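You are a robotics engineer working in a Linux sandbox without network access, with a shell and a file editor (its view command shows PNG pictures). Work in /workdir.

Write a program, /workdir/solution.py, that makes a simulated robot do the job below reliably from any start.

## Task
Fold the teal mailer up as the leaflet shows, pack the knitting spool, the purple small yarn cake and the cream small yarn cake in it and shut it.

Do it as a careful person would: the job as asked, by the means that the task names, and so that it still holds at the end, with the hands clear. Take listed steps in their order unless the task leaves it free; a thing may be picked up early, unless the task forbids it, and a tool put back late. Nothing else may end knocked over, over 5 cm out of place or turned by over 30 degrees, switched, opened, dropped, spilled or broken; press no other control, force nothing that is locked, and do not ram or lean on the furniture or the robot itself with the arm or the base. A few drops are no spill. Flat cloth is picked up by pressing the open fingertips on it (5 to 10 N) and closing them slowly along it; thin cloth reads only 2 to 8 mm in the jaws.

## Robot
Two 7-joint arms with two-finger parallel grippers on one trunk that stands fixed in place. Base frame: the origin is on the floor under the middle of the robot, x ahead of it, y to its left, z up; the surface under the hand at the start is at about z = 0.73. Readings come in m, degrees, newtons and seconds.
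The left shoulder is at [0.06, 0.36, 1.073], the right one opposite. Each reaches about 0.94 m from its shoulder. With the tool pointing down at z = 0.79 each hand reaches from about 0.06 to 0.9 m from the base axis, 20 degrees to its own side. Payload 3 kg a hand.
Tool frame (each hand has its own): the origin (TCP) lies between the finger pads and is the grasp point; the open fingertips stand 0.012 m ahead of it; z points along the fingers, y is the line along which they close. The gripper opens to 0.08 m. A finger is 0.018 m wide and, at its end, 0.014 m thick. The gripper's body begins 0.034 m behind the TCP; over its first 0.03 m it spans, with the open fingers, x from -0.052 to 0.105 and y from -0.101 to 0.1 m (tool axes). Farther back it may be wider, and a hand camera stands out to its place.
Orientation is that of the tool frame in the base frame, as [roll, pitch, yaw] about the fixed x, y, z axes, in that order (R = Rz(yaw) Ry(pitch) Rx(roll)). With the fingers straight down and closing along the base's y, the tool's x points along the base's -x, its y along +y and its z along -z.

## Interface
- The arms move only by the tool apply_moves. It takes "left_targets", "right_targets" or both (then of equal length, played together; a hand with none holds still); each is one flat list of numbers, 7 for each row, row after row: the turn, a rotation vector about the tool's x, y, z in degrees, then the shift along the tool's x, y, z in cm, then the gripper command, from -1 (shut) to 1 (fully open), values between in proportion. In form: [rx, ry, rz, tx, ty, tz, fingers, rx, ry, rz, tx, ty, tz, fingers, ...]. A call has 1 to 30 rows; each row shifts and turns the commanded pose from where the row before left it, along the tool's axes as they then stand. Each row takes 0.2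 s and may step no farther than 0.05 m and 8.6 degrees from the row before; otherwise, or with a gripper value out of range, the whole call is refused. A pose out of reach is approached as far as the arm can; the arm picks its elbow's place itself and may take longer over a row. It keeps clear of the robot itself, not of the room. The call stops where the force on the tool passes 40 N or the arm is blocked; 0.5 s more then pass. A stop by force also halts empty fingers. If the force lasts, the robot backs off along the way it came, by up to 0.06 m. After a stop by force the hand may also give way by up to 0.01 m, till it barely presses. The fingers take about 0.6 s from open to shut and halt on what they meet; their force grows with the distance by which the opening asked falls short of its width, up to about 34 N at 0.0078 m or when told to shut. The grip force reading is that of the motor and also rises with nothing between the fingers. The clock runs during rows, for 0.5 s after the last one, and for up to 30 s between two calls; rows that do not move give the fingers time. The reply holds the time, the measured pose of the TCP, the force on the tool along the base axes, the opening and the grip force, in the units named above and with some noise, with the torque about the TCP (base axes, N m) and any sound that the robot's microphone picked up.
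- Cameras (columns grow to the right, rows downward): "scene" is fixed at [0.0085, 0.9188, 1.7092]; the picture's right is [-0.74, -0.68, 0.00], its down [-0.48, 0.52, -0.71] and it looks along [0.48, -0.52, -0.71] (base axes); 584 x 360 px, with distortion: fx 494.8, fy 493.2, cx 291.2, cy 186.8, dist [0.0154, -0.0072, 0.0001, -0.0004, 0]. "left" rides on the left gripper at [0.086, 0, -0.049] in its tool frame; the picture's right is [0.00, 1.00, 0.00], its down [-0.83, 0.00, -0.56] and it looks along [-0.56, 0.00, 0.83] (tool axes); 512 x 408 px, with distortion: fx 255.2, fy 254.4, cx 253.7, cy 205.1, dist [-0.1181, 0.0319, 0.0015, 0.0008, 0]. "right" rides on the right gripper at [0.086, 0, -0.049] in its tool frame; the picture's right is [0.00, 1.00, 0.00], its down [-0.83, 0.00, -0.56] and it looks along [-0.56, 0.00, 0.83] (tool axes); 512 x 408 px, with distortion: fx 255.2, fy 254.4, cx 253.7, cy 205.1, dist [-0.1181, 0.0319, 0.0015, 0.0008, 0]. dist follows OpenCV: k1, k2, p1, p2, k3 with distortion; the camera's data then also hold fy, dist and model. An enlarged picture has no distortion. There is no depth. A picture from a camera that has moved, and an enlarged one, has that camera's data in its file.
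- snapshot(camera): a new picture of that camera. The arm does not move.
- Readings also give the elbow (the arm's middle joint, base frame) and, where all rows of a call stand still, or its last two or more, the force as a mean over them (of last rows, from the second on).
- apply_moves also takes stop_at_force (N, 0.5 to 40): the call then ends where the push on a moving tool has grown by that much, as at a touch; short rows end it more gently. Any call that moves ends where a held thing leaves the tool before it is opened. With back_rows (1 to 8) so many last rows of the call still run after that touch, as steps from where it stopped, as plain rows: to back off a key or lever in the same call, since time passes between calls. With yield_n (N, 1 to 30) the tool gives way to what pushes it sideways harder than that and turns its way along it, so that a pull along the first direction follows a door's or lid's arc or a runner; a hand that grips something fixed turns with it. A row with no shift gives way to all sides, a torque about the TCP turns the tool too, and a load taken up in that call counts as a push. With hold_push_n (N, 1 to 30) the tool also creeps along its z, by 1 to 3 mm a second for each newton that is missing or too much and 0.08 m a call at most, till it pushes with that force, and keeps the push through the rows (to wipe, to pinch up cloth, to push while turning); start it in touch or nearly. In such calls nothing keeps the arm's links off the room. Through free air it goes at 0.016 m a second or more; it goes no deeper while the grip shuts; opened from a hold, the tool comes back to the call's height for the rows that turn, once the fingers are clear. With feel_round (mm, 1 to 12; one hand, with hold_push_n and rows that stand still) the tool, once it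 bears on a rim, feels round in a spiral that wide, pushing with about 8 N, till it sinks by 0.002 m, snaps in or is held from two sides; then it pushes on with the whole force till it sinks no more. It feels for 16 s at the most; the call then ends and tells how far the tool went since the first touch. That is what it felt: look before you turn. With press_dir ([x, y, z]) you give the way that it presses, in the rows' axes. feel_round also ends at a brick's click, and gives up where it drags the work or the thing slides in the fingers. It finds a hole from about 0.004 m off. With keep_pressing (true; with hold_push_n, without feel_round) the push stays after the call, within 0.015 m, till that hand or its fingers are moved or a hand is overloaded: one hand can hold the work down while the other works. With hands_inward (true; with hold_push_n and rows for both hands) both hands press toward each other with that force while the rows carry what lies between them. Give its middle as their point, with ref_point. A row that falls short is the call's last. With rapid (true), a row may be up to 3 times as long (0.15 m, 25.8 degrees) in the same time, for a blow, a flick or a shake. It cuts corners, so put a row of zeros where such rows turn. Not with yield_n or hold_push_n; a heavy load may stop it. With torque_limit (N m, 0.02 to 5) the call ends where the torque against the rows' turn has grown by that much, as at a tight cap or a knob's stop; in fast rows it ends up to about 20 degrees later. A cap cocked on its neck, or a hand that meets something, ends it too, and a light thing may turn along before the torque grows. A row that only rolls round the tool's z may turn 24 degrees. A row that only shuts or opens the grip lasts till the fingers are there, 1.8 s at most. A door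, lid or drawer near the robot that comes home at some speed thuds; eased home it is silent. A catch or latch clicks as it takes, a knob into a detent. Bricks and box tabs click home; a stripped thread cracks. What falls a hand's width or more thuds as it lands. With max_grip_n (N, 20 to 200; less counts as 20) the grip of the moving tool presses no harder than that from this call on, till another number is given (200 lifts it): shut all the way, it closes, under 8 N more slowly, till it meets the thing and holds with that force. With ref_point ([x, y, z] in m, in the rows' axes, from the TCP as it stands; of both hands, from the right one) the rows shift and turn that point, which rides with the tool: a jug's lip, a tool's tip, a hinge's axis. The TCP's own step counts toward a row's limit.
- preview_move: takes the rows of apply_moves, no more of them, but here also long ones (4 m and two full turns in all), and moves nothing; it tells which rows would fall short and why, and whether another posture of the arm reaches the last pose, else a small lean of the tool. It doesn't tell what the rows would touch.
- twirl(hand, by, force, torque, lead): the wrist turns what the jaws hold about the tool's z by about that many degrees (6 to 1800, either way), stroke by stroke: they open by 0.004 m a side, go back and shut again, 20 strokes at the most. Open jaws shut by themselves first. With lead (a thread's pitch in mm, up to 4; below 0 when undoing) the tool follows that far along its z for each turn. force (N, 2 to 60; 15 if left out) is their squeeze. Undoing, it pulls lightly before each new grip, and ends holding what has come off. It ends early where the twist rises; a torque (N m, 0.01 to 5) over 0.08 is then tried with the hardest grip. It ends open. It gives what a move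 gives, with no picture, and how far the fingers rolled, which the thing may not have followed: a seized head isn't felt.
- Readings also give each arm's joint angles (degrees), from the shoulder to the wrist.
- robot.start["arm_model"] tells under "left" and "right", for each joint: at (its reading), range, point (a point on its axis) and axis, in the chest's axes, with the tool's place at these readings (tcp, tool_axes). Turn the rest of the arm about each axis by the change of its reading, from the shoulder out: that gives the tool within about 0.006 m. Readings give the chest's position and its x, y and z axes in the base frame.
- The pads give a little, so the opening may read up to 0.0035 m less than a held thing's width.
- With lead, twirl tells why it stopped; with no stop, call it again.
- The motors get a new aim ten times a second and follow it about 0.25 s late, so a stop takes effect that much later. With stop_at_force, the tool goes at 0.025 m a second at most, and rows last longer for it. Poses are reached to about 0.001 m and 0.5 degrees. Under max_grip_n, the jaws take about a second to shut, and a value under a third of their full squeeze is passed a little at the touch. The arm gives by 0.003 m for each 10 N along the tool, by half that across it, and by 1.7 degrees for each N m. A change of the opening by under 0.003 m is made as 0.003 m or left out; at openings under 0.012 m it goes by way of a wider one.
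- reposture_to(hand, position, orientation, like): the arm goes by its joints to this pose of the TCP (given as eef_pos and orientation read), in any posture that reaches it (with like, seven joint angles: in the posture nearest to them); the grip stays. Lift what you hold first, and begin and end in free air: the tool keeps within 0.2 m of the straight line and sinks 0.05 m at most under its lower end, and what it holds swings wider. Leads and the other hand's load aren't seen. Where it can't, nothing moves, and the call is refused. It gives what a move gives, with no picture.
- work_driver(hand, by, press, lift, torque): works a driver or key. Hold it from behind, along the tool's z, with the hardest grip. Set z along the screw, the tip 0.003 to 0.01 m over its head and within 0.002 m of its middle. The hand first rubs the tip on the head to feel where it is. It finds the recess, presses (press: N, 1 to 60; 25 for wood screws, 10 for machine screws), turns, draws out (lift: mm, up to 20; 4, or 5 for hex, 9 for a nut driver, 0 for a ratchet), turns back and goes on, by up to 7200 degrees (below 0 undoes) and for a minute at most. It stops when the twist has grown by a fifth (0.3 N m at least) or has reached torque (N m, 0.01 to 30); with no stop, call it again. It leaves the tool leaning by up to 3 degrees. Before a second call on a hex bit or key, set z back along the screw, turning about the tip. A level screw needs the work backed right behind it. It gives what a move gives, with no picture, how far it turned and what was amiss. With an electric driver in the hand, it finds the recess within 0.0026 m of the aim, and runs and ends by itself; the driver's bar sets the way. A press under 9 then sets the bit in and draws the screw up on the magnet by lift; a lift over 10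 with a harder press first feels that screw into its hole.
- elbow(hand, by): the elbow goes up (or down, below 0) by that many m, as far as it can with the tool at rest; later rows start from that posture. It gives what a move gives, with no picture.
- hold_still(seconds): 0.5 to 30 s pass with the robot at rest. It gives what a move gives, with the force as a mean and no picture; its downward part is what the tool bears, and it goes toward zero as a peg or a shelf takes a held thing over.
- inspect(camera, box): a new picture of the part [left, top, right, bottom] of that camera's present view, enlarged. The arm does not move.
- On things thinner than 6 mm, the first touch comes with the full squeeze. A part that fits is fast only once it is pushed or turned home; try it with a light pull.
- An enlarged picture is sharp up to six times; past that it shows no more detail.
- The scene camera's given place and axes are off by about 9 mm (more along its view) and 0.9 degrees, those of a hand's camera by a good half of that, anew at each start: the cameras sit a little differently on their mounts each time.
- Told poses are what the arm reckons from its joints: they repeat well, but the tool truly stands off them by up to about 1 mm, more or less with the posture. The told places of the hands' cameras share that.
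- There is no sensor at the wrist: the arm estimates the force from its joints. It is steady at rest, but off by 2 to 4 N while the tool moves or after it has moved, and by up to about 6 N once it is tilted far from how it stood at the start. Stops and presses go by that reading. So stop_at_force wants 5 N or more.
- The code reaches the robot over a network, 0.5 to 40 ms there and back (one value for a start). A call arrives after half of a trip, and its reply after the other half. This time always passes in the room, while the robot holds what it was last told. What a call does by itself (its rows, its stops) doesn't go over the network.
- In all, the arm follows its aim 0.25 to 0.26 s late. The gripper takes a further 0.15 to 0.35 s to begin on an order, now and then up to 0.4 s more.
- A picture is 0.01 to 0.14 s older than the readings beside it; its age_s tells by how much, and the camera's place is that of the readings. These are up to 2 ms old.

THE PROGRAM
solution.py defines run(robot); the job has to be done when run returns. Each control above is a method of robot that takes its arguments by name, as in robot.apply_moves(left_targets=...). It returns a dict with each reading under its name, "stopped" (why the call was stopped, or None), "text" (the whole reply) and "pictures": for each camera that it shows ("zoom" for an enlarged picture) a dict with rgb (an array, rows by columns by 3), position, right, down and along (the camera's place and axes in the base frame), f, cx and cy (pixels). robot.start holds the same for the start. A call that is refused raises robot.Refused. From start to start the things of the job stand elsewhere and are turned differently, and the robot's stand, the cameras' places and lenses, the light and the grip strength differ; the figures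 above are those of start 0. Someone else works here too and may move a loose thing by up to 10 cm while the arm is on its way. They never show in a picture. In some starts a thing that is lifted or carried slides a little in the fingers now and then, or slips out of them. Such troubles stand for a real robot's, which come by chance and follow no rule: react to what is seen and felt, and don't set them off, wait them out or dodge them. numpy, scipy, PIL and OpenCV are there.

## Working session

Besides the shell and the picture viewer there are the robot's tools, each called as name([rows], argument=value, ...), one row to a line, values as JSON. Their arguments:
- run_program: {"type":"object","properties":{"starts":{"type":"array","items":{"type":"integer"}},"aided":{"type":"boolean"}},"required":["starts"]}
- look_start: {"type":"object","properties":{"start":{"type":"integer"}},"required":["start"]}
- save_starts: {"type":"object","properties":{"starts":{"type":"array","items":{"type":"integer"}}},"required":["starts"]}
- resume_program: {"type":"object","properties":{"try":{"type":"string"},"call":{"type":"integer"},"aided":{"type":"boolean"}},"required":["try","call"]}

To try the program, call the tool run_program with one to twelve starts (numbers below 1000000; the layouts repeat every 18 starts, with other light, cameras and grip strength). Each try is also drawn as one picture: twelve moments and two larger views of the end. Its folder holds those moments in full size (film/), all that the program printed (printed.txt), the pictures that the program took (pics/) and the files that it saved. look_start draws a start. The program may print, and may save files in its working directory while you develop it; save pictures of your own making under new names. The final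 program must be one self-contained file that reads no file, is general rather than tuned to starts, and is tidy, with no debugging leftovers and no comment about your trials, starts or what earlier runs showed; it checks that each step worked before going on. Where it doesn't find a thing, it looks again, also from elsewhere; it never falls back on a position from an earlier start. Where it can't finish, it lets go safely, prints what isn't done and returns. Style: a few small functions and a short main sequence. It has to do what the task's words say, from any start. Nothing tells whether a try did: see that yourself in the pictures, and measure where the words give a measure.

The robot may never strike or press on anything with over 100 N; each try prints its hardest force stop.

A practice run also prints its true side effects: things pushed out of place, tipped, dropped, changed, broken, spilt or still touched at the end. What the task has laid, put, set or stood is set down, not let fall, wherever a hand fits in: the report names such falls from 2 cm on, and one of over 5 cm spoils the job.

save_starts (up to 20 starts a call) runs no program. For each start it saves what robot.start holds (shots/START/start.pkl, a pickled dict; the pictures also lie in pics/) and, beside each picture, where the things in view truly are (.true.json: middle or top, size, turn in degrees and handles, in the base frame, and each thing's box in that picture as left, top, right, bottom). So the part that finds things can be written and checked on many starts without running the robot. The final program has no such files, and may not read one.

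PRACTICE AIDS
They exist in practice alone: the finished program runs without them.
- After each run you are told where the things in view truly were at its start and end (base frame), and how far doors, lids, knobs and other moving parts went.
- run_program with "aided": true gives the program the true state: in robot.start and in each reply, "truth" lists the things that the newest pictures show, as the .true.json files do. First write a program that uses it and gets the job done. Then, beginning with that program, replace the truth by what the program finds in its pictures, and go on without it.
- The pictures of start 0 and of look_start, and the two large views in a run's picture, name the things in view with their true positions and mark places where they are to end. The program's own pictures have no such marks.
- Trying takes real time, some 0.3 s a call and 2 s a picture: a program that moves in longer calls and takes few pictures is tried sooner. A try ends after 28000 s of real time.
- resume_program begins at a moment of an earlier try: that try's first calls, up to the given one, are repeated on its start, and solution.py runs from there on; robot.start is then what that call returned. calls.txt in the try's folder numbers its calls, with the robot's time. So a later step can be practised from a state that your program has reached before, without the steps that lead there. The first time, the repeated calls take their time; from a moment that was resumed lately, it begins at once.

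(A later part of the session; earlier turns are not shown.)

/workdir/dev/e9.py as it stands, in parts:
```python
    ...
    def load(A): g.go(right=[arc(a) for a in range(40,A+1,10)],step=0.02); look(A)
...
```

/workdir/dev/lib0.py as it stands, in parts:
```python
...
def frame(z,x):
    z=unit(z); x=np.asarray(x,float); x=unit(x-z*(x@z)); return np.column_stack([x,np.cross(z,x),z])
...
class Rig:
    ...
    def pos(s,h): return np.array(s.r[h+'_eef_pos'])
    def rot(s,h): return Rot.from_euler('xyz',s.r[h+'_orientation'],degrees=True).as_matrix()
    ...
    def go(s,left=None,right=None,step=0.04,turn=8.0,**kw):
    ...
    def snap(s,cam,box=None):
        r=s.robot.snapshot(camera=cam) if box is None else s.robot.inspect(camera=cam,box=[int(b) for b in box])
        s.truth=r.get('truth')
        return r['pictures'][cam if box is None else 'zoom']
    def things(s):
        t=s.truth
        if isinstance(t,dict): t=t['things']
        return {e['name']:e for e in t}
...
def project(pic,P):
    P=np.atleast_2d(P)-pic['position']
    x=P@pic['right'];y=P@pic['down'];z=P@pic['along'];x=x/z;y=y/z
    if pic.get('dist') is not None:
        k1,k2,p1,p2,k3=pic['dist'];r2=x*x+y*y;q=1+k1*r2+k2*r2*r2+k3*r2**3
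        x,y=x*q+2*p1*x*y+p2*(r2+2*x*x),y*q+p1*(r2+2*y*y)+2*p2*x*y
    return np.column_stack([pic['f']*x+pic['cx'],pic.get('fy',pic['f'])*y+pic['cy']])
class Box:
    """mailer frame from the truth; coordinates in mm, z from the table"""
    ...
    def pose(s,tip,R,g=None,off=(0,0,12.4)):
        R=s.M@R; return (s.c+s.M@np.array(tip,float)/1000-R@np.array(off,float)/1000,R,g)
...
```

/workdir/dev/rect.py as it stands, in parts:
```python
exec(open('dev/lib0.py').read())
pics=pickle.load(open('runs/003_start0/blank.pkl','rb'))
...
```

```bash
cd /workdir && cat > dev/layouts.py <<'EOF'
import pickle,json,sys,numpy as np,cv2
exec(open('dev/lib0.py').read())
tiles=[]
xs=np.arange(1.15,0.30,-0.0033); ys=np.arange(0.80,-0.50,-0.0033)
X,Y=np.meshgrid(xs,ys,indexing='ij'); P=np.stack([X,Y,0*X+0.73],-1).reshape(-1,3)
for n in range(18):
    s=pickle.load(open(f'shots/{n}/start.pkl','rb')); pic=s['pictures']['scene']
    uv=project(pic,P).reshape(X.shape+(2,)).astype(np.float32)
    im=cv2.remap(np.ascontiguousarray(pic['rgb'][...,::-1]),uv[...,0],uv[...,1],cv2.INTER_LINEAR)
    for x in (0.4,0.6,0.8,1.0):
        r=int((1.15-x)/0.0033); im[r,::4]=(0,0,255)
    for y in (-0.2,0,0.2,0.4,0.6):
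        c=int((0.8-y)/0.0033); im[::4,c]=(0,0,255) if y else (255,0,0)
    cv2.putText(im,str(n),(4,20),0,0.7,(0,255,255),2); tiles.append(im)
tiles+= [0*im]*2
cv2.imwrite('v/layouts.png',np.vstack([np.hstack(tiles[i:i+4]) for i in range(0,20,4)]))
EOF
python3 dev/layouts.py; MUJOCO_GL=osmesa python3 -c "import mujoco; m=mujoco.MjModel.from_xml_string('<mujoco/>'); r=mujoco.Renderer(m); print('osmesa ok')" 2>&1 | tail -1;  MUJOCO_GL=egl python3 -c "import mujoco; m=mujoco.MjModel.from_xml_string('<mujoco/>'); r=mujoco.Renderer(m); print('egl ok')" 2>&1 | tail -1
```

```text
AttributeError: 'NoneType' object has no attribute 'glGetError'
AttributeError: 'NoneType' object has no attribute 'eglQueryString'
```

View /workdir/v/layouts.png

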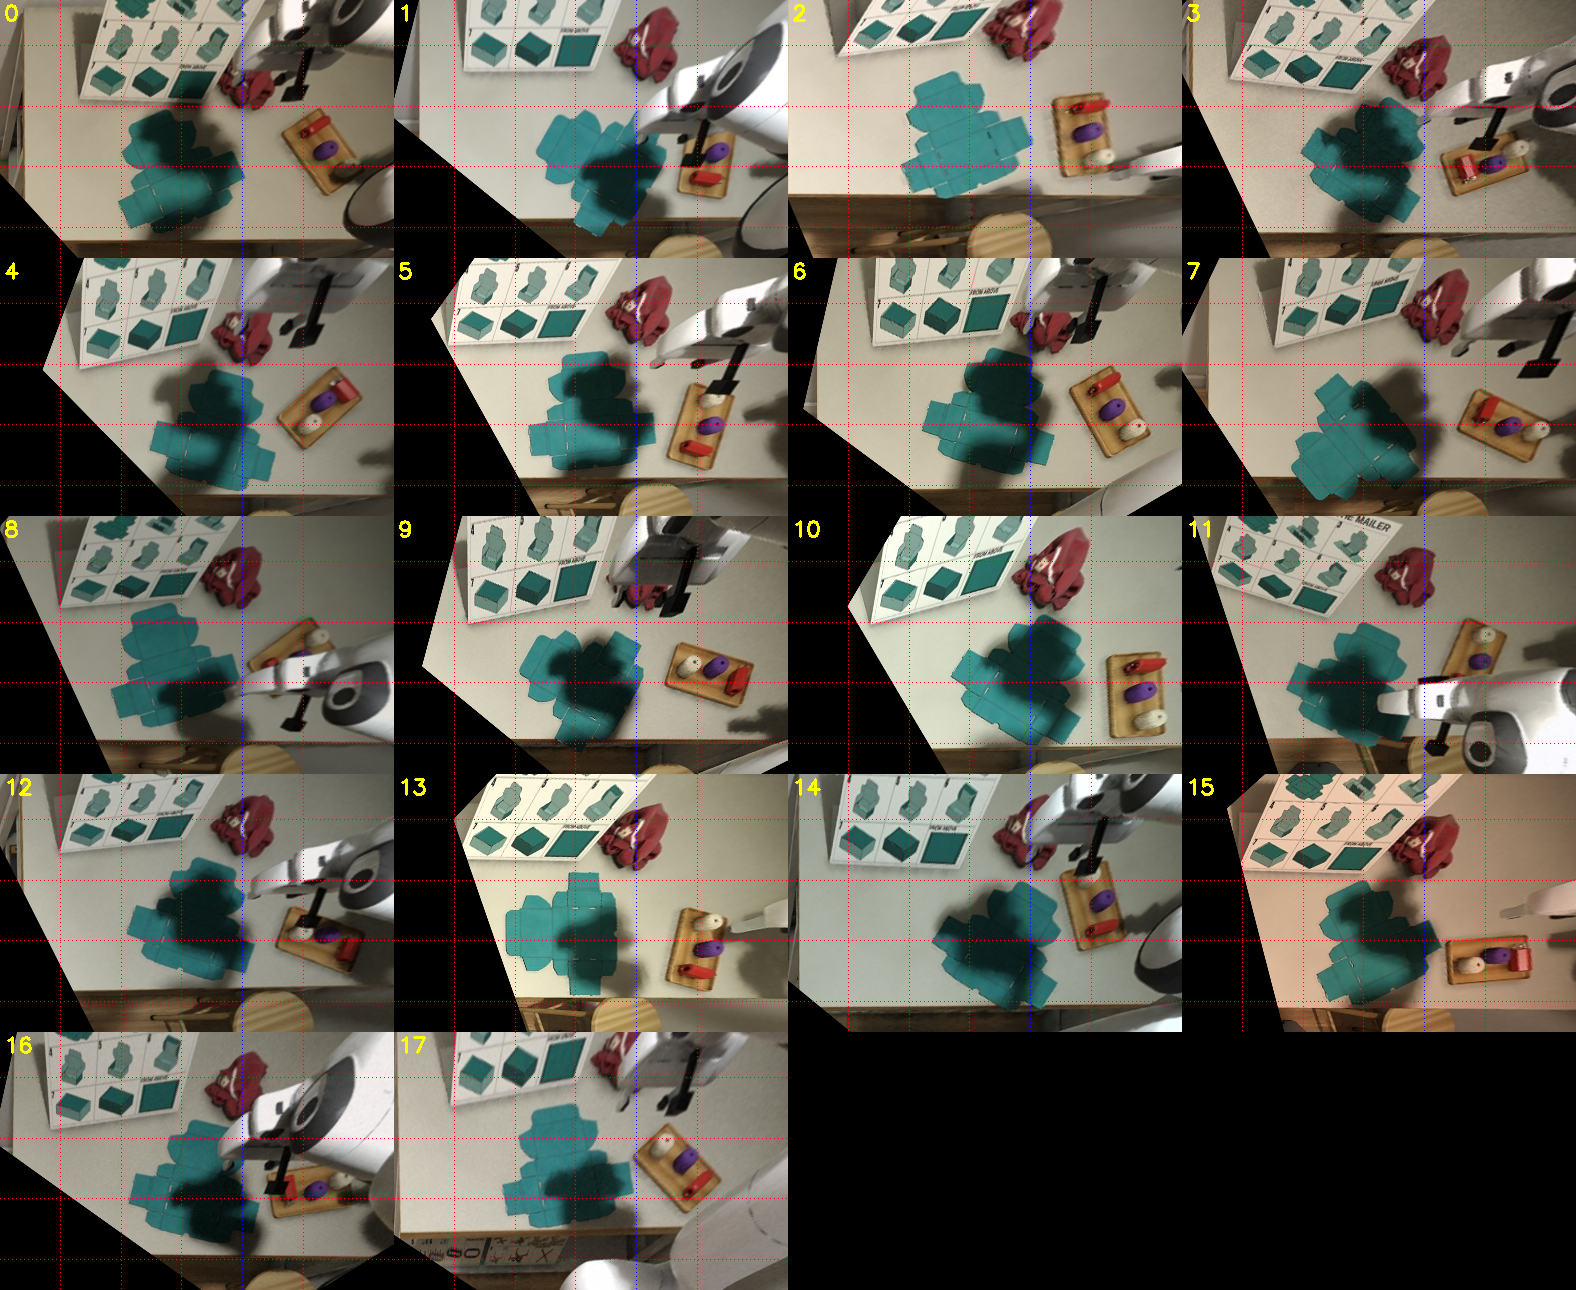

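```bash
cd /workdir && tail -1 runs/019_start13/calls.txt; cat > dev/e10.py <<'EOF'
def run(robot):
    g=Rig(robot); B=Box(g); B.c=np.array([0.649,0.133,0.73])
    R0=frame([0,0,-1],[-1,0,0]); U=-30
    def look(tag):
        g.snap('left');T=g.things()
        a=np.radians(T['teal mailer front wall']['now'])
        e=B.c+np.array([0,-56.5-54.5*np.cos(a)-1.3*np.sin(a),1.3+54.5*np.sin(a)-1.3*np.cos(a)])/1000
        e[0]=g.pos('right')[0]
        q=g.rot('right').T@(e-g.pos('right'))*1000
        print(tag,round(np.degrees(a),1),T['teal mailer']['centre'],'edge in tool',np.round(q,1),'above tip',round(12.4-q[2],1),'w',g.r['right_gripper_width'])
    def at(v,z,R=R0,off=(0,53.7,12.4),gr=1): return B.pose([U,v,z],R,gr,off)
    for z,v in ((50,-66),(44,-66),(38,-66),(30,-69),(22,-72),(14,-74)):
        g.go(right=[at(-95,z),at(v,z)],step=0.015); look('outer')
        g.go(right=at(-95,z))
    R1=frame([0,0,-1],[0,-1,0]); o=(-9,0,12.4)
    g.go(right=at(-130,50)); g.go(right=at(-130,50,R1,o,-1))
    for z,v in ((51,-66),(47,-66),(38,-66),(28,-66),(18,-68)):
        g.go(right=[at(-95,z,R1,o,-1),at(v,z,R1,o,-1)],step=0.015); look('narrow')
        g.go(right=at(-95,z,R1,o,-1))
EOF
cat dev/lib0.py dev/e10.py > solution.py
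```

```text
123 215.3 s snapshot
```

resume_program(try="runs/019_start13", call=123, aided=true)

```text
start 13: the program ran to its end; ended at 242 s after 35 calls; force stops 0; side effects: kit box is still touched; picture: runs/020_start13/film.png
truly, at the start (base frame, m): teal mailer middle [0.647, 0.132, 0.731], turned 0.0 degrees; knitting spool middle [0.514, -0.228, 0.751], turned -104.0 degrees; teal mailer inside top [0.647, 0.136, 0.733], turned 0.0 degrees; small yarn cake middle [0.591, -0.259, 0.753], turned 76.0 degrees; small yarn cake middle [0.679, -0.257, 0.753], turned 116.0 degrees; teal mailer left outer wall middle [0.526, 0.132, 0.731], turned to -0.0 degrees (shut 90.0, open 0.0); teal mailer left back ear middle [0.532, 0.215, 0.731], turned to 0.0 degrees (shut 90.0, open 0.0); teal mailer left wall top middle [0.495, 0.132, 0.731], turned to 0.0 degrees (shut 90.0, open 0.0); teal mailer left inner wall middle [0.465, 0.132, 0.731], turned to 0.0 degrees (shut 90.0, open 0.0); wooden tray middle [0.594, -0.248, 0.737], turned -104.0 degrees; teal mailer back wall middle [0.647, 0.216, 0.731], turned to -0.0 degrees (shut 90.0, open 0.0); teal mailer left front ear middle [0.532, 0.05, 0.731], turned to -0.0 degrees (shut 90.0, open 0.0); teal mailer left lid wing middle [0.545, 0.3, 0.731], turned to 0.0 degrees (shut 90.0, open 0.0); teal mailer front wall middle [0.647, 0.049, 0.731], turned to 0.0 degrees (shut 90.0, open 0.0); teal mailer lid middle [0.647, 0.299, 0.731], turned to -0.0 degrees (shut 90.0, open 0.0); teal mailer right back ear middle [0.762, 0.215, 0.731], turned to 0.0 degrees (shut 90.0, open 0.0)
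truly, at the end (base frame, m): teal mailer middle [0.649, 0.133, 0.731], turned 0.0 degrees; knitting spool middle [0.514, -0.228, 0.751], turned -104.0 degrees; teal mailer inside top [0.649, 0.137, 0.733], turned 0.0 degrees; small yarn cake middle [0.591, -0.259, 0.753], turned 76.0 degrees; teal mailer front wall middle [0.649, 0.068, 0.757], turned to 71.1 degrees (shut 90.0, open 0.0); teal mailer back wall middle [0.65, 0.217, 0.732], turned to 0.1 degrees (shut 90.0, open 0.0); teal mailer left front ear middle [0.534, 0.069, 0.756], turned to 0.0 degrees (shut 90.0, open 0.0); teal mailer right back ear middle [0.764, 0.215, 0.732], turned to 0.0 degrees (shut 90.0, open 0.0); teal mailer right outer wall middle [0.77, 0.132, 0.732], turned to 0.0 degrees (shut 90.0, open 0.0); teal mailer lid middle [0.65, 0.299, 0.732], turned to -0.0 degrees (shut 90.0, open 0.0); teal mailer right wall top middle [0.801, 0.132, 0.732], turned to -0.0 degrees (shut 90.0, open 0.0); teal mailer right front ear middle [0.763, 0.067, 0.756], turned to 0.0 degrees (shut 90.0, open 0.0); teal mailer left outer wall middle [0.528, 0.134, 0.732], turned to 0.0 degrees (shut 90.0, open 0.0); teal mailer right lid wing middle [0.752, 0.3, 0.732], turned to 0.0 degrees (shut 90.0, open 0.0); teal mailer left back ear middle [0.535, 0.216, 0.732], turned to 0.0 degrees (shut 90.0, open 0.0); teal mailer right inner wall middle [0.831, 0.132, 0.732], turned to -0.0 degrees (shut 90.0, open 0.0)
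truly, parts that move: teal mailer left outer wall turns from 90 (shut) to 0 (open) degrees: -0 at the start, -0 to -0 on the way, 0 at the end; teal mailer left back ear turns from 90 (shut) to 0 (open) degrees: 0 at the start, 0 to 0 on the way, 0 at the end; teal mailer left wall top turns from 90 (shut) to 0 (open) degrees: 0 at the start, 0 to 0 on the way, -0 at the end; teal mailer left inner wall turns from 90 (shut) to 0 (open) degrees: 0 at the start, 0 to 0 on the way, 0 at the end; teal mailer back wall turns from 90 (shut) to 0 (open) degrees: -0 at the start, -0 to 0.3 on the way, 0.1 at the end; teal mailer left front ear turns from 90 (shut) to 0 (open) degrees: -0 at the start, -0 to -0 on the way, 0 at the end; teal mailer left lid wing turns from 90 (shut) to 0 (open) degrees: 0 at the start, 0 to 0 on the way, 0 at the end; teal mailer front wall turns from 90 (shut) to 0 (open) degrees: 0 at the start, 0 to 120.3 on the way, 71.1 at the end
outer 82.1 [0.649, 0.133, 0.731] edge in tool [ 0.4 54.1  7.9] above tip 4.5 w 0.08
outer 81.8 [0.649, 0.133, 0.731] edge in tool [ 0.5 54.   1.3] above tip 11.1 w 0.08
outer 81.5 [0.649, 0.133, 0.731] edge in tool [ 0.5 54.  -4.3] above tip 16.7 w 0.08
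outer 83.1 [0.649, 0.133, 0.731] edge in tool [  0.5  58.3 -11.4] above tip 23.8 w 0.0797
outer 85.3 [0.649, 0.133, 0.731] edge in tool [  0.6  63.1 -19.5] above tip 31.9 w 0.0797
outer 84.5 [0.649, 0.133, 0.731] edge in tool [  0.7  64.9 -28.6] above tip 41.0 w 0.08
narrow 81.5 [0.649, 0.133, 0.731] edge in tool [-8.5  0.1  8.8] above tip 3.6 w 0.0
narrow 81.1 [0.649, 0.133, 0.731] edge in tool [-8.6  0.1  5.4] above tip 7.0 w 0.0
narrow 81.7 [0.649, 0.133, 0.731] edge in tool [-8.7  0.1 -4.6] above tip 17.0 w 0.0
narrow 82.3 [0.649, 0.133, 0.731] edge in tool [ -9.8   0.1 -14.8] above tip 27.2 w 0.0
narrow 81.0 [0.649, 0.133, 0.731] edge in tool [-10.5   0.1 -24.7] above tip 37.1 w 0.0
```

```bash
cd /workdir && cat > dev/sim.py <<'EOF'
"""Local stand-in: blank + two floating compliant hands. Same call interface as the robot (subset)."""
import numpy as np, mujoco, cv2
from scipy.spatial.transform import Rotation as Rot
from scipy.spatial import ConvexHull
T=2.6
def rect(a,b,c,d): return [(a,c),(b,c),(b,d),(a,d)]
def panels():
    # name,parent,origin(mm, flat mailer frame),axis,polygon(flat frame),crease length
    P=[('base',None,(0,0),None,rect(-93.4,93.4,-56.5,56.5),0)]
    P.append(('front wall','base',(0,-56.5),(-1,0,0),rect(-90.5,90.5,-111,-56.5),181))
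    P.append(('back wall','base',(0,56.5),(1,0,0),rect(-90.5,90.5,56.5,111.5),181))
    P.append(('lid','back wall',(0,111.5),(1,0,0),rect(-82,82,111.5,221.2),164))
    P.append(('tuck flap','lid',(0,221.2),(1,0,0),[(-77.5,221.2),(77.5,221.2),(77.5,250),(72,264),(57,270),(-57,270),(-72,264),(-77.5,250)],155))
    for s,n in((1,'right'),(-1,'left')):
        m=lambda Q:[(s*a,b) for a,b in Q]; ax=(0,-s,0)
        for t,w in((-1,'front'),(1,'back')):
            P.append((f'{n} {w} ear',f'{w} wall',(s*90,t*85),ax,[(s*a,t*b) for a,b in[(90,59.5),(139,59.5),(142,62.5),(142,95),(116,109),(90,110)]],50))
        P.append((f'{n} outer wall','base',(s*93.4,0),ax,m(rect(93.4,148.3,-58,58)),113))
        P.append((f'{n} wall top',f'{n} outer wall',(s*148.3,0),ax,m(rect(148.3,155,-54,54)),108))
        P.append((f'{n} inner wall',f'{n} wall top',(s*155,0),ax,m([(155,-54),(207.7,-51),(207.7,51),(155,54)]),108))
        P.append((f'{n} lid wing','lid',(s*81.9,165),ax,m([(81.9,114.5),(92,117.5),(100,124.5),(114,142.5),(124,163.5),(127,180),(126,196),(81.9,213.5)]),99))
    return P
def mesh(name,V): return f'<mesh name="{name}" vertex="{" ".join("%.6f"%(x/1000) for v in V for x in v)}"/>'
def sym(L): return [(sx*x,y,z) for x,y,z in L for sx in(1,-1)]
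FINGER={'tip':sym([(6,0.3,12.4),(6,13,12.4),(8.6,0,10),(8.6,14,10),(6.5,14,11.6),(6.5,0,11.9),(8.7,0,-5.6),(8.7,14,-5.6)]),
 'mid':sym([(8.7,8,-5.6),(8.7,14,-5.6),(10.5,17,-22.6),(10.5,25,-22.6)]),
 'root':sym([(10.5,10,-20),(10.5,25,-22.6),(10.5,10,-34),(10.5,25,-34)])}
def box(a,b,c,d,e,f): return [(x,y,z) for x in(a,b) for y in(c,d) for z in(e,f)]
def cube(c,h,tilt): 
    R=Rot.from_euler('y',tilt,degrees=True).as_matrix(); return [np.array(c)+R@np.array(v) for v in box(-h,h,-h,h,-h,h)]
HAND={'body':sym([(x,s*y,z) for x,y,z in[(18,96,-33.6),(21,102,-42),(28,102,-85),(31,60,-100),(26,100,-100)] for s in(1,-1)]),
 'box':box(-52,-29,-14,14,-79,-39),'camera':cube((89,0,-59),13,-34),
 'stalk':[(x+dx,y,z+dz) for x,z in((25,-85),(80,-63)) for dx,dz in((2,-6),(-2,6)) for y in(-6,6)],
 'wrist':[(50*np.cos(a),50*np.sin(a),z) for a in np.arange(12)*np.pi/6 for z in(-103,-260)]}
DOWN=np.diag([-1.,1,-1])
class Refused(Exception): pass
class Sim:
    Refused=Refused
    def __init__(s,c=(0.55,0.18),yaw=-45,mu=1.0,mu_card=0.4,mu_table=0.25,My=1.0,ratio=0.625,hard=0.15,preset=None,film=0):
        s.P=panels(); s.My=My; s.ratio=ratio; s.hard=hard; s.film=film; s.frames=[]
        A=[];D={p[0]:p for p in s.P}
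        def body(p):
            n,par,o,ax,poly,L=p; po=D[par][2] if par else None
            A.append(mesh(n,[(a-o[0],b-o[1],z) for a,b in poly for z in(-T/2,T/2)]))
            if par is None: x=f'<body name="{n}" pos="{c[0]} {c[1]} {0.73+T/2000}" euler="0 0 {yaw}"><freejoint/>'
            else:
                rng='-100 100' if 'top' in n or 'inner' in n else '-150 185'
                x=f'<body name="{n}" pos="{(o[0]-po[0])/1000} {(o[1]-po[1])/1000} 0"><joint name="{n}" axis="{ax[0]} {ax[1]} 0" range="{rng}" armature="2e-5" damping="{L*1.5e-5}" solreffriction="0.004 1" solimpfriction="0.99 0.999 0.001"/>'
            x+=f'<geom name="{n}" type="mesh" mesh="{n}" density="190" friction="{mu_card}" contype="1" conaffinity="7"/>'
            return x+''.join(body(q) for q in s.P if q[1]==n)+'</body>'
        X=body(s.P[0]); act=''
        for k,V in {**FINGER,**HAND}.items(): A.append(mesh('m'+k,V))
        for h,ct in(('left',2),('right',4)):
            att=f'contype="{ct}" conaffinity="{7-ct}" priority="2" density="0"'
            X+=f'<body name="{h}" gravcomp="1"><inertial pos="0 0 0" mass="2" diaginertia="0.02 0.02 0.02"/>'
            for i,a in enumerate(('1 0 0','0 1 0','0 0 1')):
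                X+=f'<joint name="{h}{i}" type="slide" axis="{a}" frictionloss="1.2"/>'; act+=f'<position joint="{h}{i}" kp="2400" kv="140"/>'
            for i,a in enumerate(('1 0 0','0 1 0','0 0 1')):
                X+=f'<joint name="{h}{i+3}" axis="{a}"/>'; act+=f'<position joint="{h}{i+3}" kp="34" kv="1.6"/>'
            X+=f'<body name="{h}tool" quat="0 0 1 0">'+''.join(f'<geom name="{h} {k}" type="mesh" mesh="m{k}" friction="0.6" {att}/>' for k in HAND)
            for f,q in(('a','1 0 0 0'),('b','0 0 0 1')):
                X+=f'<body quat="{q}" gravcomp="1"><inertial pos="0 0 0" mass="0.1" diaginertia="1e-4 1e-4 1e-4"/><joint name="{h}{f}" type="slide" axis="0 1 0" range="0 0.04" armature="0.3"/>'
                X+=''.join(f'<geom name="{h} {k} {f}" type="mesh" mesh="m{k}" friction="{mu}" {att}/>' for k in FINGER)+'</body>'
                act+=f'<position joint="{h}{f}" kp="8700" kv="150" forcerange="-34 34"/>'
            X+='</body></body>'
        xml=f'''<mujoco><option timestep="0.001" integrator="implicitfast" cone="elliptic" impratio="20"><flag multiccd="enable"/></option>
        <default><geom solref="0.004 1" solimp="0.97 0.995 0.001"/></default><asset>{"".join(A)}</asset><worldbody>
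        <geom name="table" type="plane" size="2 2 1" pos="0 0 0.73" friction="{mu_table}" priority="1" contype="1" conaffinity="7"/>{X}</worldbody>
        <equality><joint joint1="lefta" joint2="leftb" solref="0.004 1"/><joint joint1="righta" joint2="rightb" solref="0.004 1"/></equality>
        <contact><exclude body1="left outer wall" body2="left inner wall"/><exclude body1="right outer wall" body2="right inner wall"/></contact><actuator>{act}</actuator></mujoco>'''
        s.m=m=mujoco.MjModel.from_xml_string(xml); s.d=d=mujoco.MjData(m)
        s.names=[p[0] for p in s.P[1:]]; s.L=np.array([p[5] for p in s.P[1:]])/1000
        s.j=np.array([m.joint(n).id for n in s.names]); s.q=m.jnt_qposadr[s.j]; s.v=m.jnt_dofadr[s.j]
        s.rest=np.zeros(len(s.j)); s.peak=np.zeros(len(s.j))
        for n,(peak,now) in (preset or {}).items():
            for i,k in enumerate(s.names):
                if k.endswith(n): s.peak[i]=peak; s.rest[i]=ratio*(peak-18); d.qpos[s.q[i]]=np.radians(now)
        s.cmd={}; s.t=0; s.touch={}; s.near=(1,'')
        for h,p in(('left',(0.45,0.45,1.0)),('right',(0.45,-0.25,1.0))):
            s.cmd[h]=np.array(list(p)+[0,0,0,0.04,0.04]); a=m.jnt_qposadr[m.joint(h+'0').id]; d.qpos[a:a+8]=s.cmd[h]
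        s.hulls=[]
        for g in range(1,m.ngeom):
            k=m.geom_dataid[g]; V=m.mesh_vert[m.mesh_vertadr[k]:m.mesh_vertadr[k]+m.mesh_vertnum[k]].astype(float); s.hulls.append((g,V,ConvexHull(V)))
        s.parts={h:[m.geom(f'{h} {k}').id for k in HAND]+[m.geom(f'{h} {k} {f}').id for k in FINGER for f in'ab'] for h in s.cmd}
        s.advance(0.3); s.start=s.reply()
    def law(s,dt):
        th=np.degrees(s.d.qpos[s.q]); s.peak=np.maximum(s.peak,np.abs(th))
        a=np.abs(th); sg=np.sign(th); full=np.maximum(s.ratio*(a-18),0.8*s.ratio*(a-15)).clip(0); quick=(0.8*s.ratio*(a-15)).clip(0)
        r=s.rest*sg; r=np.where((quick>r)&(quick>0),quick,r); r=np.where((full>r)&(full>0),r+(full-r)*dt/4,r); s.rest=np.where(sg==0,s.rest,r*sg)
        pk=np.maximum(s.peak,15); k=s.My*s.L*(1+s.hard*(pk-15)/75)/np.radians(pk-0.8*s.ratio*(pk-15))
        s.m.jnt_stiffness[s.j]=k; s.m.qpos_spring[s.q]=np.radians(s.rest); s.m.dof_frictionloss[s.v]=k*np.radians(0.11*np.abs(s.rest))+1e-5
    def advance(s,sec,goal=None):
        n=int(round(sec/0.01)); c0={h:v.copy() for h,v in s.cmd.items()}
        for i in range(n):
            for h,v in (goal or {}).items():
                s.cmd[h][:6]=c0[h][:6]+(v[:6]-c0[h][:6])*(i+1)/n
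                s.cmd[h][6:]+=np.clip(v[6:]-s.cmd[h][6:],-0.0007,0.0007)
            s.d.ctrl[:]=np.r_[s.cmd['left'],s.cmd['right']]; s.law(0.01); mujoco.mj_step(s.m,s.d,10); s.t+=0.01
            if i%5==0: s.watch()
            if s.film and int(s.t/s.film+1e-6)>int((s.t-0.01)/s.film+1e-6): s.frames.append(s.draw())
    def watch(s):
        f=np.zeros(6)
        for i in range(s.d.ncon):
            c=s.d.contact[i]; a,b=s.m.geom(c.geom1).name,s.m.geom(c.geom2).name
            if 'table' in(a,b) and (a in s.names+['base'] or b in s.names+['base']): continue
            mujoco.mj_contactForce(s.m,s.d,i,f); k=' | '.join(sorted((a,b)))
            if f[0]>0.05: s.touch[k]=max(s.touch.get(k,0),f[0])
        if int(round(s.t*100))%20<5:
            for a in s.parts['left']:
                for b in s.parts['right']:
                    x=mujoco.mj_geomDistance(s.m,s.d,a,b,0.06,None)
                    if 0<abs(x)<s.near[0] and x<0.06: s.near=(x,s.m.geom(a).name+' | '+s.m.geom(b).name)
    def report(s,tag=''):
        print(f'[{tag}] t={s.t:.0f}',s.angles(),'pose',s.pose()); print('     touch',{k:round(float(v),1) for k,v in s.touch.items()},'hands %.0f %s'%(s.near[0]*1000,s.near[1])); s.touch={}; s.near=(1,'')
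    def angles(s): return {n:int(round(np.degrees(s.d.qpos[q]))) for n,q in zip(s.names,s.q) if abs(s.d.qpos[q])>0.03}
    def pose(s):
        R=s.d.body('base').xmat.reshape(3,3); return [round(float(x),1) for x in list(s.d.qpos[:3]*1000)+[np.degrees(np.arctan2(R[1,0],R[0,0])),np.degrees(np.arccos(min(1,R[2,2])))]]
    def reply(s):
        r={'clock':round(s.t,1),'stopped':None,'text':'','pictures':{'left':None,'right':None,'scene':None}}
        for i,h in enumerate(('left','right')):
            b=s.d.body(h+'tool'); r[h+'_eef_pos']=list(b.xpos); r[h+'_orientation']=list(Rot.from_matrix(b.xmat.reshape(3,3)).as_euler('xyz',degrees=True))
            r[h+'_ft_force']=list(-s.d.actuator_force[8*i:8*i+3]); r[h+'_gripper_width']=round(float(s.d.joint(h+'a').qpos[0]+s.d.joint(h+'b').qpos[0]),4); r[h+'_grasp_force']=float(-s.d.actuator_force[8*i+6])
        p=s.pose(); r['truth']=[dict(name='teal mailer',centre=[x/1000 for x in p[:3]],yaw=p[3],tilt=p[4])]+[dict(name='teal mailer '+n,now=round(float(np.degrees(s.d.qpos[q])),1),pivot=list(s.d.body(n).xpos)) for n,q in zip(s.names,s.q)]
        return r
    def apply_moves(s,left_targets=None,right_targets=None,**kw):
        W={h:np.reshape(t,(-1,7)) for h,t in(('left',left_targets),('right',right_targets)) if t is not None}; goal={}
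        for k in range(len(next(iter(W.values())))):
            for h,w in W.items():
                v=s.cmd[h]; R=Rot.from_euler('XYZ',v[3:6]).as_matrix()@DOWN
                assert np.linalg.norm(w[k,3:6])<=5.001 and (np.linalg.norm(w[k,:3])<=8.601),w[k]
                p=v[:3]+R@w[k,3:6]/100; e=Rot.from_matrix(R@Rot.from_rotvec(w[k,:3],degrees=True).as_matrix()@DOWN.T).as_euler('XYZ')
                e[2]=v[5]+(e[2]-v[5]+np.pi)%(2*np.pi)-np.pi; g=(w[k,6]+1)*0.02-(0.004 if w[k,6]<-0.999 else 0); goal[h]=np.r_[p,e,g,g]
            s.advance(0.2,goal)
        s.advance(0.5,goal); return s.reply()
    def hold_still(s,seconds): s.advance(seconds); return s.reply()
    def snapshot(s,camera): return s.reply()
    def draw(s,views=((1,0,0.0),(0,-1,0.0),(0.01,-0.2,1)),size=(330,270),scale=700):
        out=[]; B=s.d.body('base'); yaw=np.radians(s.pose()[3]); M=Rot.from_euler('z',yaw).as_matrix(); c=np.r_[B.xpos[:2],0.73]
        for e in getattr(s,'views',views):
            e=np.array(e,float); e/=np.linalg.norm(e); r=np.cross([0,0,1],e); r/=np.linalg.norm(r); up=np.cross(e,r); W,H=size
            zb=np.full((H,W),-9.0); im=np.full((H,W,3),245,np.uint8); cy=H-12 if e[2]<0.3 else H*0.6
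            for g,V,h in s.hulls:
                Rg=M.T@s.d.geom_xmat[g].reshape(3,3); Q=V@Rg.T+M.T@(s.d.geom_xpos[g]-c); N=h.equations[:,:3]@Rg.T
                x=W/2+scale*Q@r; y=cy-scale*Q@up; z=Q@e; n=s.m.geom(g).name
                col=np.array((150,160,30) if n in s.names+['base'] else (90,90,230) if n.startswith('left') else (230,140,90))
                if 'ear' in n or 'wing' in n: col=np.array((60,190,150))
                for f,nn in zip(h.simplices,N):
                    if nn@e<1e-3: continue
                    x0,x1,y0,y1=max(int(x[f].min()),0),min(int(x[f].max())+2,W),max(int(y[f].min()),0),min(int(y[f].max())+2,H)
                    if x0>=x1 or y0>=y1: continue
                    mk=np.zeros((y1-y0,x1-x0),np.uint8); cv2.fillConvexPoly(mk,np.int32(np.c_[x[f]-x0,y[f]-y0]*16),1,shift=4)
                    yy,xx=np.mgrid[y0:y1,x0:x1]; zz=np.clip(z[f[0]]-((xx-x[f[0]])*(nn@r)-(yy-y[f[0]])*(nn@up))/scale/(nn@e),z[f].min(),z[f].max())
                    k=(mk>0)&(zz>zb[y0:y1,x0:x1]); zb[y0:y1,x0:x1][k]=zz[k]; im[y0:y1,x0:x1][k]=col*(0.55+0.45*abs(nn@(e*0.6+up*0.7+r*0.39)))
            out.append(im)
        im=np.vstack(out); cv2.putText(im,'%.1f'%s.t,(3,14),0,0.5,(0,0,0)); return im
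    def save(s,name,n=5):
        F=s.frames; idx=np.linspace(0,len(F)-1,min(n,len(F))).round().astype(int); cv2.imwrite(name,np.hstack([F[i] for i in idx]))
EOF
cat > dev/core.py <<'EOF'
import numpy as np
import cv2
from scipy.spatial.transform import Rotation as Rot

HANDS = ('left', 'right')
TABLE = 0.73
TIP = 12.4


class Trouble(Exception):
    pass


def rot(axis, degrees):
    return Rot.from_euler(axis, degrees, degrees=True).as_matrix()


def cs(degrees):
    return np.array([np.cos(np.radians(degrees)), np.sin(np.radians(degrees))])


def attitude(camera, lean=0.0, toward=0.0):
    """Fingers down, the camera on the side `camera` (degrees), the wrist leaning toward `toward`."""
    swing = Rot.from_rotvec(np.append(cs(toward + 90), 0) * lean, degrees=True).as_matrix()
    return swing @ rot('z', camera) @ np.diag([1.0, -1.0, -1.0])


def split(hand, R):
    """An attitude as lean vector and heading, the heading within the wrist's range."""
    axis = np.cross([0, 0, -1], R[:, 2])
    swing = axis / max(np.linalg.norm(axis), 1e-12) * np.degrees(np.arctan2(np.linalg.norm(axis), -R[2, 2]))
    x = Rot.from_rotvec(-swing, degrees=True).apply(R[:, 0])
    low = -60 if hand == 'left' else 60
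    return np.append(swing[:2], (np.degrees(np.arctan2(x[1], x[0])) - low) % 360 + low)


def join(a):
    return Rot.from_rotvec([a[0], a[1], 0], degrees=True).as_matrix() @ attitude(a[2])


class Rig:
    """Both arms. A way point is (TCP position, attitude, opening in mm)."""

    def __init__(self, robot):
        self.robot, self.reply = robot, robot.start
        self.aim = {h: (self.pos(h), self.att(h), min(self.width(h), 80)) for h in HANDS}

    def pos(self, hand):
        return np.array(self.reply[hand + '_eef_pos'])

    def att(self, hand):
        return Rot.from_euler('xyz', self.reply[hand + '_orientation'], degrees=True).as_matrix()

    def width(self, hand):
        return 1000 * self.reply[hand + '_gripper_width']

    def force(self, hand):
        return np.array(self.reply[hand + '_ft_force'])

    def move(self, step=45.0, turn=8.0, **ways):
        options = {k: ways.pop(k) for k in list(ways) if k not in HANDS}
        ways = {h: w if isinstance(w, list) else [w] for h, w in ways.items()}
        legs = max(map(len, ways.values()))
        ways = {h: [self.aim[h]] + w + w[-1:] * (legs - len(w)) for h, w in ways.items()}
        rows = {h: [] for h in ways}
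        for i in range(legs):
            ends = {h: [np.r_[1000 * p, split(h, R), w] for p, R, w in ways[h][i:i + 2]] for h in ways}
            n = max(max(np.linalg.norm((b - a)[:3]) / step, np.linalg.norm((b - a)[3:6]) / turn)
                    for a, b in ends.values())
            n = max(1, int(np.ceil(n - 1e-6)))
            for h, (a, b) in ends.items():
                for k in range(n):
                    p, q = a + (b - a) * k / n, a + (b - a) * (k + 1) / n
                    R = join(p[3:6])
                    spin = Rot.from_matrix(R.T @ join(q[3:6])).as_rotvec(degrees=True)
                    rows[h].append([*spin, *(R.T @ (q - p)[:3] / 10), np.clip(q[6] / 40 - 1, -1, 1)])
        for k in range(0, len(next(iter(rows.values()))), 30):
            self.reply = self.robot.apply_moves(
                **{h + '_targets': np.ravel(r[k:k + 30]).tolist() for h, r in rows.items()}, **options)
            short = [line for line in self.reply['text'].split('\n') if 'out of reach' in line]
            if self.reply['stopped'] or short:
                for h in ways:
                    self.aim[h] = (self.pos(h), self.att(h), 40 * (rows[h][k][6] + 1))
                raise Trouble(self.reply['stopped'] or short[0])
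        for h in ways:
            self.aim[h] = ways[h][-1]

    def wait(self, seconds):
        self.reply = self.robot.hold_still(seconds=seconds)

    def shifted(self, hand, mm=(0, 0, 0), width=None):
        p, R, w = self.aim[hand]
        return p + np.array(mm) / 1000, R, w if width is None else width


class Mailer:
    """The mailer's place and fold angles. Its frame: u to its right, v toward the lid, z up; mm."""

    def __init__(self, centre, yaw):
        self.centre, self.yaw, self.angles = np.array([centre[0], centre[1], TABLE]), yaw, {}

    def world(self, point):
        return self.centre + np.asarray(point, float) @ rot('z', self.yaw).T / 1000

    def local(self, point):
        return 1000 * (point - self.centre) @ rot('z', self.yaw)

    def at(self, point, R, width, tool=(0, 0, TIP)):
        """The way point that puts the tool's point `tool` at `point`."""
        R = rot('z', self.yaw) @ R
        return self.world(point) - R @ np.array(tool) / 1000, R, width
EOF
cat > dev/aid.py <<'EOF'
np.set_printoptions(precision=1, suppress=True, linewidth=200)
def things(r):
    t=r.get('truth'); t=t['things'] if isinstance(t,dict) else t
    return {e['name']:e for e in t}
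def truth(rig,box=None,cams=('scene',),tag=None,move=True):
    T={}
    for c in cams: T.update(things(rig.robot.snapshot(camera=c)))
    m=T.get('teal mailer')
    if box is None: box=Mailer(m['centre'],m['yaw'])
    if m and move:
        box.centre[:2]=m['centre'][:2]; box.yaw=m['yaw']
        for n in ('right outer wall','left outer wall'):
            ax=T.get('teal mailer '+n,{}).get('axis')
            if ax and abs(np.hypot(*ax[:2])-1)<0.01:
                a=np.degrees(np.arctan2(ax[1],ax[0]))+(90 if n[0]=='r' else -90)
                d=(a-box.yaw+180)%360-180
                if abs(d)<0.8: box.yaw+=d; break
    A={k[12:]:e['now'] for k,e in T.items() if 'now' in e}; box.angles.update(A)
    if tag is not None:
        sh=lambda k:''.join(w[0] for w in k.split()) if k!='lid' else k
        print('>>',tag,'t',rig.reply['clock'],m and (np.round(m['centre'],4).tolist(),round(float(box.yaw),1),m['tilt']),' '.join(f'{sh(k)}={v}' for k,v in sorted(A.items()) if abs(v)>0.9),
              'F',*[np.round(rig.force(h)@rot('z',box.yaw),1) for h in HANDS],'w',*[round(rig.width(h),1) for h in HANDS])
    return box
def err(rig,box,h): return (1000*(rig.pos(h)-rig.aim[h][0]))@rot('z',box.yaw)
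EOF
cat > dev/t0.py <<'EOF'
import sys,time; sys.path.insert(0,'dev'); from sim import Sim
exec(open('dev/core.py').read()); exec(open('dev/aid.py').read())
t=time.time(); s=Sim(); rig=Rig(s); B=truth(rig)
RL=attitude(-90,40,90); R0=attitude(180); o=(-8,0,TIP); off=(0,54,TIP)
rig.move(left=B.at([30,35,60],RL,80,o),right=B.at([-24,-135,120],R0,80,off))
rig.move(left=B.at([30,35,6],RL,80,o),right=B.at([-24,-120,8],R0,80,off))
rig.move(left=B.at([30,35,-7],RL,80,o),right=B.at([-24,-115,-0.3],R0,80,off),step=3)
rig.move(right=B.at([-24,-105,-0.3],R0,80,off),step=2); s.report('pre'); s.film=0.7
def arc(a):
    c,n=cs(a); pre=np.interp(a,[0,30,60,90],[6,6,4,1])
    return B.at([-24,-56.5-54.5*c-1.3*n+pre,1.0+54.5*n-1.3*c-np.interp(a,[0,20,60,90],[0,.5,3,4])],R0,80,off)
rig.move(right=[arc(a) for a in range(5,91,5)],step=10); s.report('90'); s.save('v/a.png'); print(time.time()-t)
EOF
python3 dev/t0.py
```

```text
[pre] t=7 {} pose [550.8, 180.8, 731.3, -45.3, 0.0]
     touch {'base | left tip a': 5.1, 'base | left tip b': 4.9, 'right tip a | table': 1.0, 'front wall | right tip a': 8.6} hands 57 left camera | right body
[90] t=11 {'front wall': 84} pose [551.2, 181.3, 731.3, -45.4, 0.0]
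     touch {'base | left tip a': 5.2, 'base | left tip b': 4.9, 'front wall | right tip a': 8.4} hands 18 left camera | right body
3.278235673904419
```

```bash
cd /workdir && python3 - <<'EOF'
s=open('dev/sim.py').read()
s=s.replace("""        f=np.zeros(6)
        for i in range(s.d.ncon):""","""        f=np.zeros(6); S={}
        for i in range(s.d.ncon):""").replace("            if f[0]>0.05: s.touch[k]=max(s.touch.get(k,0),f[0])\n","""            S[k]=S.get(k,0)+f[0]
        for k,v in S.items():
            if v>0.1: s.touch[k]=max(s.touch.get(k,0),v)
""")
s=s.replace("""        print(f'[{tag}] t={s.t:.0f}',s.angles(),'pose',s.pose()); print('     touch',{k:round(float(v),1) for k,v in s.touch.items()},""","""        sh=lambda k:k.replace('left ','L').replace('right ','R').replace(' wall','').replace(' | ','|')
        print(f'[{tag}] t={s.t:.0f}',*[f'{sh(k)}={v}' for k,v in s.angles().items()],s.pose()); print('     ',*[f'{sh(k)}:{v:.1f}' for k,v in s.touch.items()],""")
open('dev/sim.py','w').write(s)
EOF
cat > dev/ops.py <<'EOF'


def drag(rig, box, centre, yaw):
    R = attitude(180)
    rig.move(left=box.at([0, 0, 150], R, 80))
    rig.move(left=box.at([0, 0, 10], R, 80))
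    rig.move(left=box.at([0, 0, -2], R, 80), step=3)
    box.centre[:2], box.yaw = centre, yaw
    rig.move(left=box.at([0, 0, -2], R, 80), step=10, turn=4)
    rig.move(left=box.at([0, 0, 10], R, 80), step=4)
    rig.move(left=box.at([0, 0, 150], R, 80))


def hold_down(rig, box, hand, spot, R, tool=(0, 0, TIP), depth=9.0):
    rig.move(**{hand: box.at([*spot, 110], R, 80, tool)})
    rig.move(**{hand: box.at([*spot, 8], R, 80, tool)})
    rig.move(step=3, **{hand: box.at([*spot, 2.6 - depth], R, 80, tool)})


def let_go(rig, hand, height=130):
    rig.move(step=4, **{hand: rig.shifted(hand, (0, 0, 14))})
    rig.move(**{hand: rig.shifted(hand, (0, 0, height))})


class Flap:
    """A panel that lies flat and turns up about a crease, worked by the outer face of one finger."""

    def __init__(self, box, hand, hinge, out, length, camera, width):
        self.box, self.hand, self.length, self.width = box, hand, length, width
        self.hinge, self.out, self.R = np.array([*hinge, 1.3]), np.append(cs(out), 0), attitude(camera)
        self.tool = (0, -np.sign(self.R[:, 1] @ self.out) * (width / 2 + 14), TIP)

    def at(self, ahead, up):
        return self.box.at(self.hinge + ahead * self.out + [0, 0, up], self.R, self.width, self.tool)

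    def arc(self, angle, squeeze=0.0, below=0.0):
        c, s = cs(angle)
        if angle > 90:
            return self.at((self.length - below) * c + 1.3 * s - squeeze, (self.length - below) * s - 1.3 * c)
        return self.at((self.length - squeeze) * c + 1.3 * s, (self.length - squeeze) * s - 1.3 * c - below)


def prise(rig, flap, angle, squeeze, curl=0.0):
    """Lift a flat panel by the friction of a finger on its edge."""
    hand, length = flap.hand, flap.length
    rig.move(**{hand: flap.at(length + 8, 110)})
    rig.move(**{hand: flap.at(length + 8, 6)})
    rig.move(step=3, **{hand: [flap.at(length + 4, -2.3), flap.at(length - squeeze, -2.3)]})
    steps = np.linspace(0, angle, int(np.radians(angle) * length / 5) + 2)[1:]
    rig.move(step=8, **{hand: [flap.arc(a, squeeze + curl * a / angle) for a in steps]})
    log('prised')
    rig.move(step=8, **{hand: [flap.arc(angle - 8, -2), flap.arc(angle - 15, -10), flap.arc(angle / 3, -20)]})
    log('released')


def fold_over(rig, flap, start, angle, seconds):
    hand = flap.hand
    rig.move(**{hand: flap.arc(start, -14, 9)})
    steps = np.linspace(start, angle, int((angle - start) / 7) + 2)
    rig.move(step=40, **{hand: [flap.arc(a, 1.5, 9) for a in steps]})
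    if seconds:
        rig.wait(seconds)
    log('over')
    rig.move(step=40, **{hand: [flap.arc(a, -3, 9) for a in np.arange(angle - 8, 0.4 * angle, -10)]})
    log('released')


def front_wall(rig, box):
    hold_down(rig, box, 'left', (-30, 35), attitude(-90, 40, 90), (-8, 0, TIP), 10)
    log('held')
    flap = Flap(box, 'right', (38, -56.5), -90, 54.5, 0, 80)
    prise(rig, flap, 70, 6.5)
    fold_over(rig, flap, 28, 150, 6)
    rig.move(right=[flap.at(45, 45), flap.at(80, 150)])
    let_go(rig, 'left')


def back_wall(rig, box):
    rig.move(left=box.at([40, 278, 150], attitude(180), 0))
    hold_down(rig, box, 'right', (180, 0), attitude(0, 15, 0), (3, 0, TIP))
    log('held')
    flap = Flap(box, 'left', (40, 56.5), 90, 213.5, 180, 0)
    prise(rig, flap, 40, 4.5, 2)
    fold_over(rig, flap, 12, 100, 0)
    def way(v, z, lean): return box.at([25, v, z], attitude(90, lean, 90), 0, (-8, 0, TIP))
    rig.move(left=[flap.arc(38, -50), way(290, 130, 0), way(240, 60, 42), way(160, 48, 42)])
    arc = [way(56.5 + 47 * c + 1.3 * s - 1.5, 1.3 + 47 * s - 1.3 * c, np.interp(a, [100, 150], [42, 15]))
           for a in range(90, 151, 6) for c, s in [cs(a)]]
    rig.move(left=arc, step=12)
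    rig.wait(6)
    log('over')
    rig.move(left=arc[::-1] + [way(110, 48, 42)], step=12)
    log('released')
    rig.move(left=way(170, 150, 20))
    let_go(rig, 'right')


def crease_side(rig, box, s):
    worker, holder = ('right', 'left')[::s]
    hold_down(rig, box, holder, (-30 * s, -4), attitude(-90, 8, -90), (0, 0, TIP - 0.8))
    log('held')
    flap = Flap(box, worker, (s * 149, 0), 90 - 90 * s, 58.7, -90, 80)
    prise(rig, flap, 80, 5.5, 1)
    fold_over(rig, flap, 30, 100, 0)
    rig.move(**{worker: flap.at(80, 150)})
    let_go(rig, holder)
EOF
cat > dev/t1.py <<'EOF'
import sys,time; sys.path.insert(0,'dev'); from sim import Sim
for f in('core','aid','ops'): exec(open(f'dev/{f}.py').read())
s=Sim(film=0); rig=Rig(s); B=truth(rig); log=s.report
front_wall(rig,B); back_wall(rig,B)
rig.move(left=B.at([-100,100,280],attitude(-90),80),right=B.at([220,0,150],attitude(-90),80))
rig.move(left=B.at([-30,-4,280],attitude(-90),80))
crease_side(rig,B,1)
EOF
python3 dev/t1.py
```

```text
[held] t=5 [550.0, 180.0, 731.3, -45.0, 0.0]
      base|Ltip a:10.3 base|Ltip b:10.3 hands 1000 
[prised] t=16 front=63 [551.6, 181.4, 731.2, -44.4, 0.0]
      base|Ltip a:11.2 base|Ltip b:11.2 Rtip a|table:2.4 Rtip b|table:3.3 front|Rtip b:11.1 hands 40 left camera | right body
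[released] t=18 front=22 [551.5, 181.4, 731.3, -44.4, 0.0]
      base|Ltip a:11.2 base|Ltip b:11.1 front|Rtip b:10.1 hands 40 left camera | right body
[over] t=29 front=143 Rfront ear=-5 Lfront ear=-5 [551.9, 181.5, 731.3, -44.2, 0.0]
      base|Ltip a:11.0 base|Ltip b:11.1 front|Rtip b:8.9 base|Rfront ear:20.8 base|Lfront ear:20.8 Rfront ear|Router:5.9 Lfront ear|Louter:5.9 hands 25 left camera | right body
[released] t=31 front=82 [551.8, 181.5, 731.3, -44.2, 0.0]
      base|Rfront ear:20.7 base|Lfront ear:20.7 base|Ltip a:10.7 base|Ltip b:10.8 front|Rtip b:8.0 Rfront ear|Router:5.9 Lfront ear|Louter:5.9 hands 26 left camera | right body
[held] t=42 front=77 [551.8, 181.4, 731.3, -44.2, 0.0]
      base|Ltip a:10.3 base|Ltip b:10.3 Rinner|Rtip a:10.5 Rinner|Rtip b:11.8 hands 43 left camera | right body
[prised] t=52 front=75 back=22 lid=21 tuck flap=6 [549.0, 177.5, 731.3, -43.2, 0.0]
      Rinner|Rtip a:10.5 Rinner|Rtip b:12.2 Ltip a|table:2.1 Ltip b|table:8.4 Ltip b|tuck flap:8.4 hands 1000 
[released] t=56 front=75 lid=2 [548.9, 177.6, 731.3, -43.2, 0.0]
      Ltip b|tuck flap:1.3 Rinner|Rtip a:10.3 Rinner|Rtip b:12.3 hands 1000 
[over] t=60 front=75 lid=2 [548.9, 177.6, 731.3, -43.2, 0.0]
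      Rinner|Rtip a:10.3 Rinner|Rtip b:12.0 hands 1000 
[released] t=61 front=75 lid=2 [548.9, 177.6, 731.3, -43.2, 0.0]
      Rinner|Rtip a:10.3 Rinner|Rtip b:12.0 hands 1000 
[over] t=77 front=75 lid=2 [548.9, 177.6, 731.3, -43.2, 0.0]
      Rinner|Rtip a:10.4 Rinner|Rtip b:12.0 hands 17 left body | right box
[released] t=80 front=75 lid=2 [548.9, 177.6, 731.3, -43.2, 0.0]
      Rinner|Rtip a:10.4 Rinner|Rtip b:11.9 hands 17 left body | right box
[held] t=94 front=75 lid=2 [548.8, 177.4, 731.2, -43.2, 0.0]
      Rinner|Rtip a:10.4 Rinner|Rtip b:11.9 base|Ltip a:14.1 base|Ltip b:12.8 hands 46 left body | right body
[prised] t=102 front=75 lid=2 Rwall top=14 Rinner=68 [547.8, 178.4, 731.2, -43.2, 0.0]
      base|Ltip a:14.1 base|Ltip b:13.4 Rtip a|table:5.8 Rtip b|table:2.3 Rinner|Rtip a:10.0 hands 43 left body | right body
[released] t=105 front=75 lid=2 Rinner=25 [547.8, 178.4, 731.2, -43.2, 0.0]
      base|Ltip a:13.9 base|Ltip b:13.3 Rinner|Rtip a:4.6 hands 43 left body | right body
[over] t=108 front=75 lid=2 Rwall top=37 Rinner=67 [547.7, 178.5, 731.2, -43.1, 0.0]
      base|Ltip a:13.8 base|Ltip b:13.2 Rinner|Rtip a:12.3 hands 23 left body | right body
[released] t=110 front=75 lid=2 Rwall top=12 Rinner=31 [547.8, 178.4, 731.2, -43.1, 0.0]
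      base|Ltip a:13.8 base|Ltip b:13.1 Rinner|Rtip a:2.5 Rfront ear|Router:2.6 hands 25 left body | right body
```

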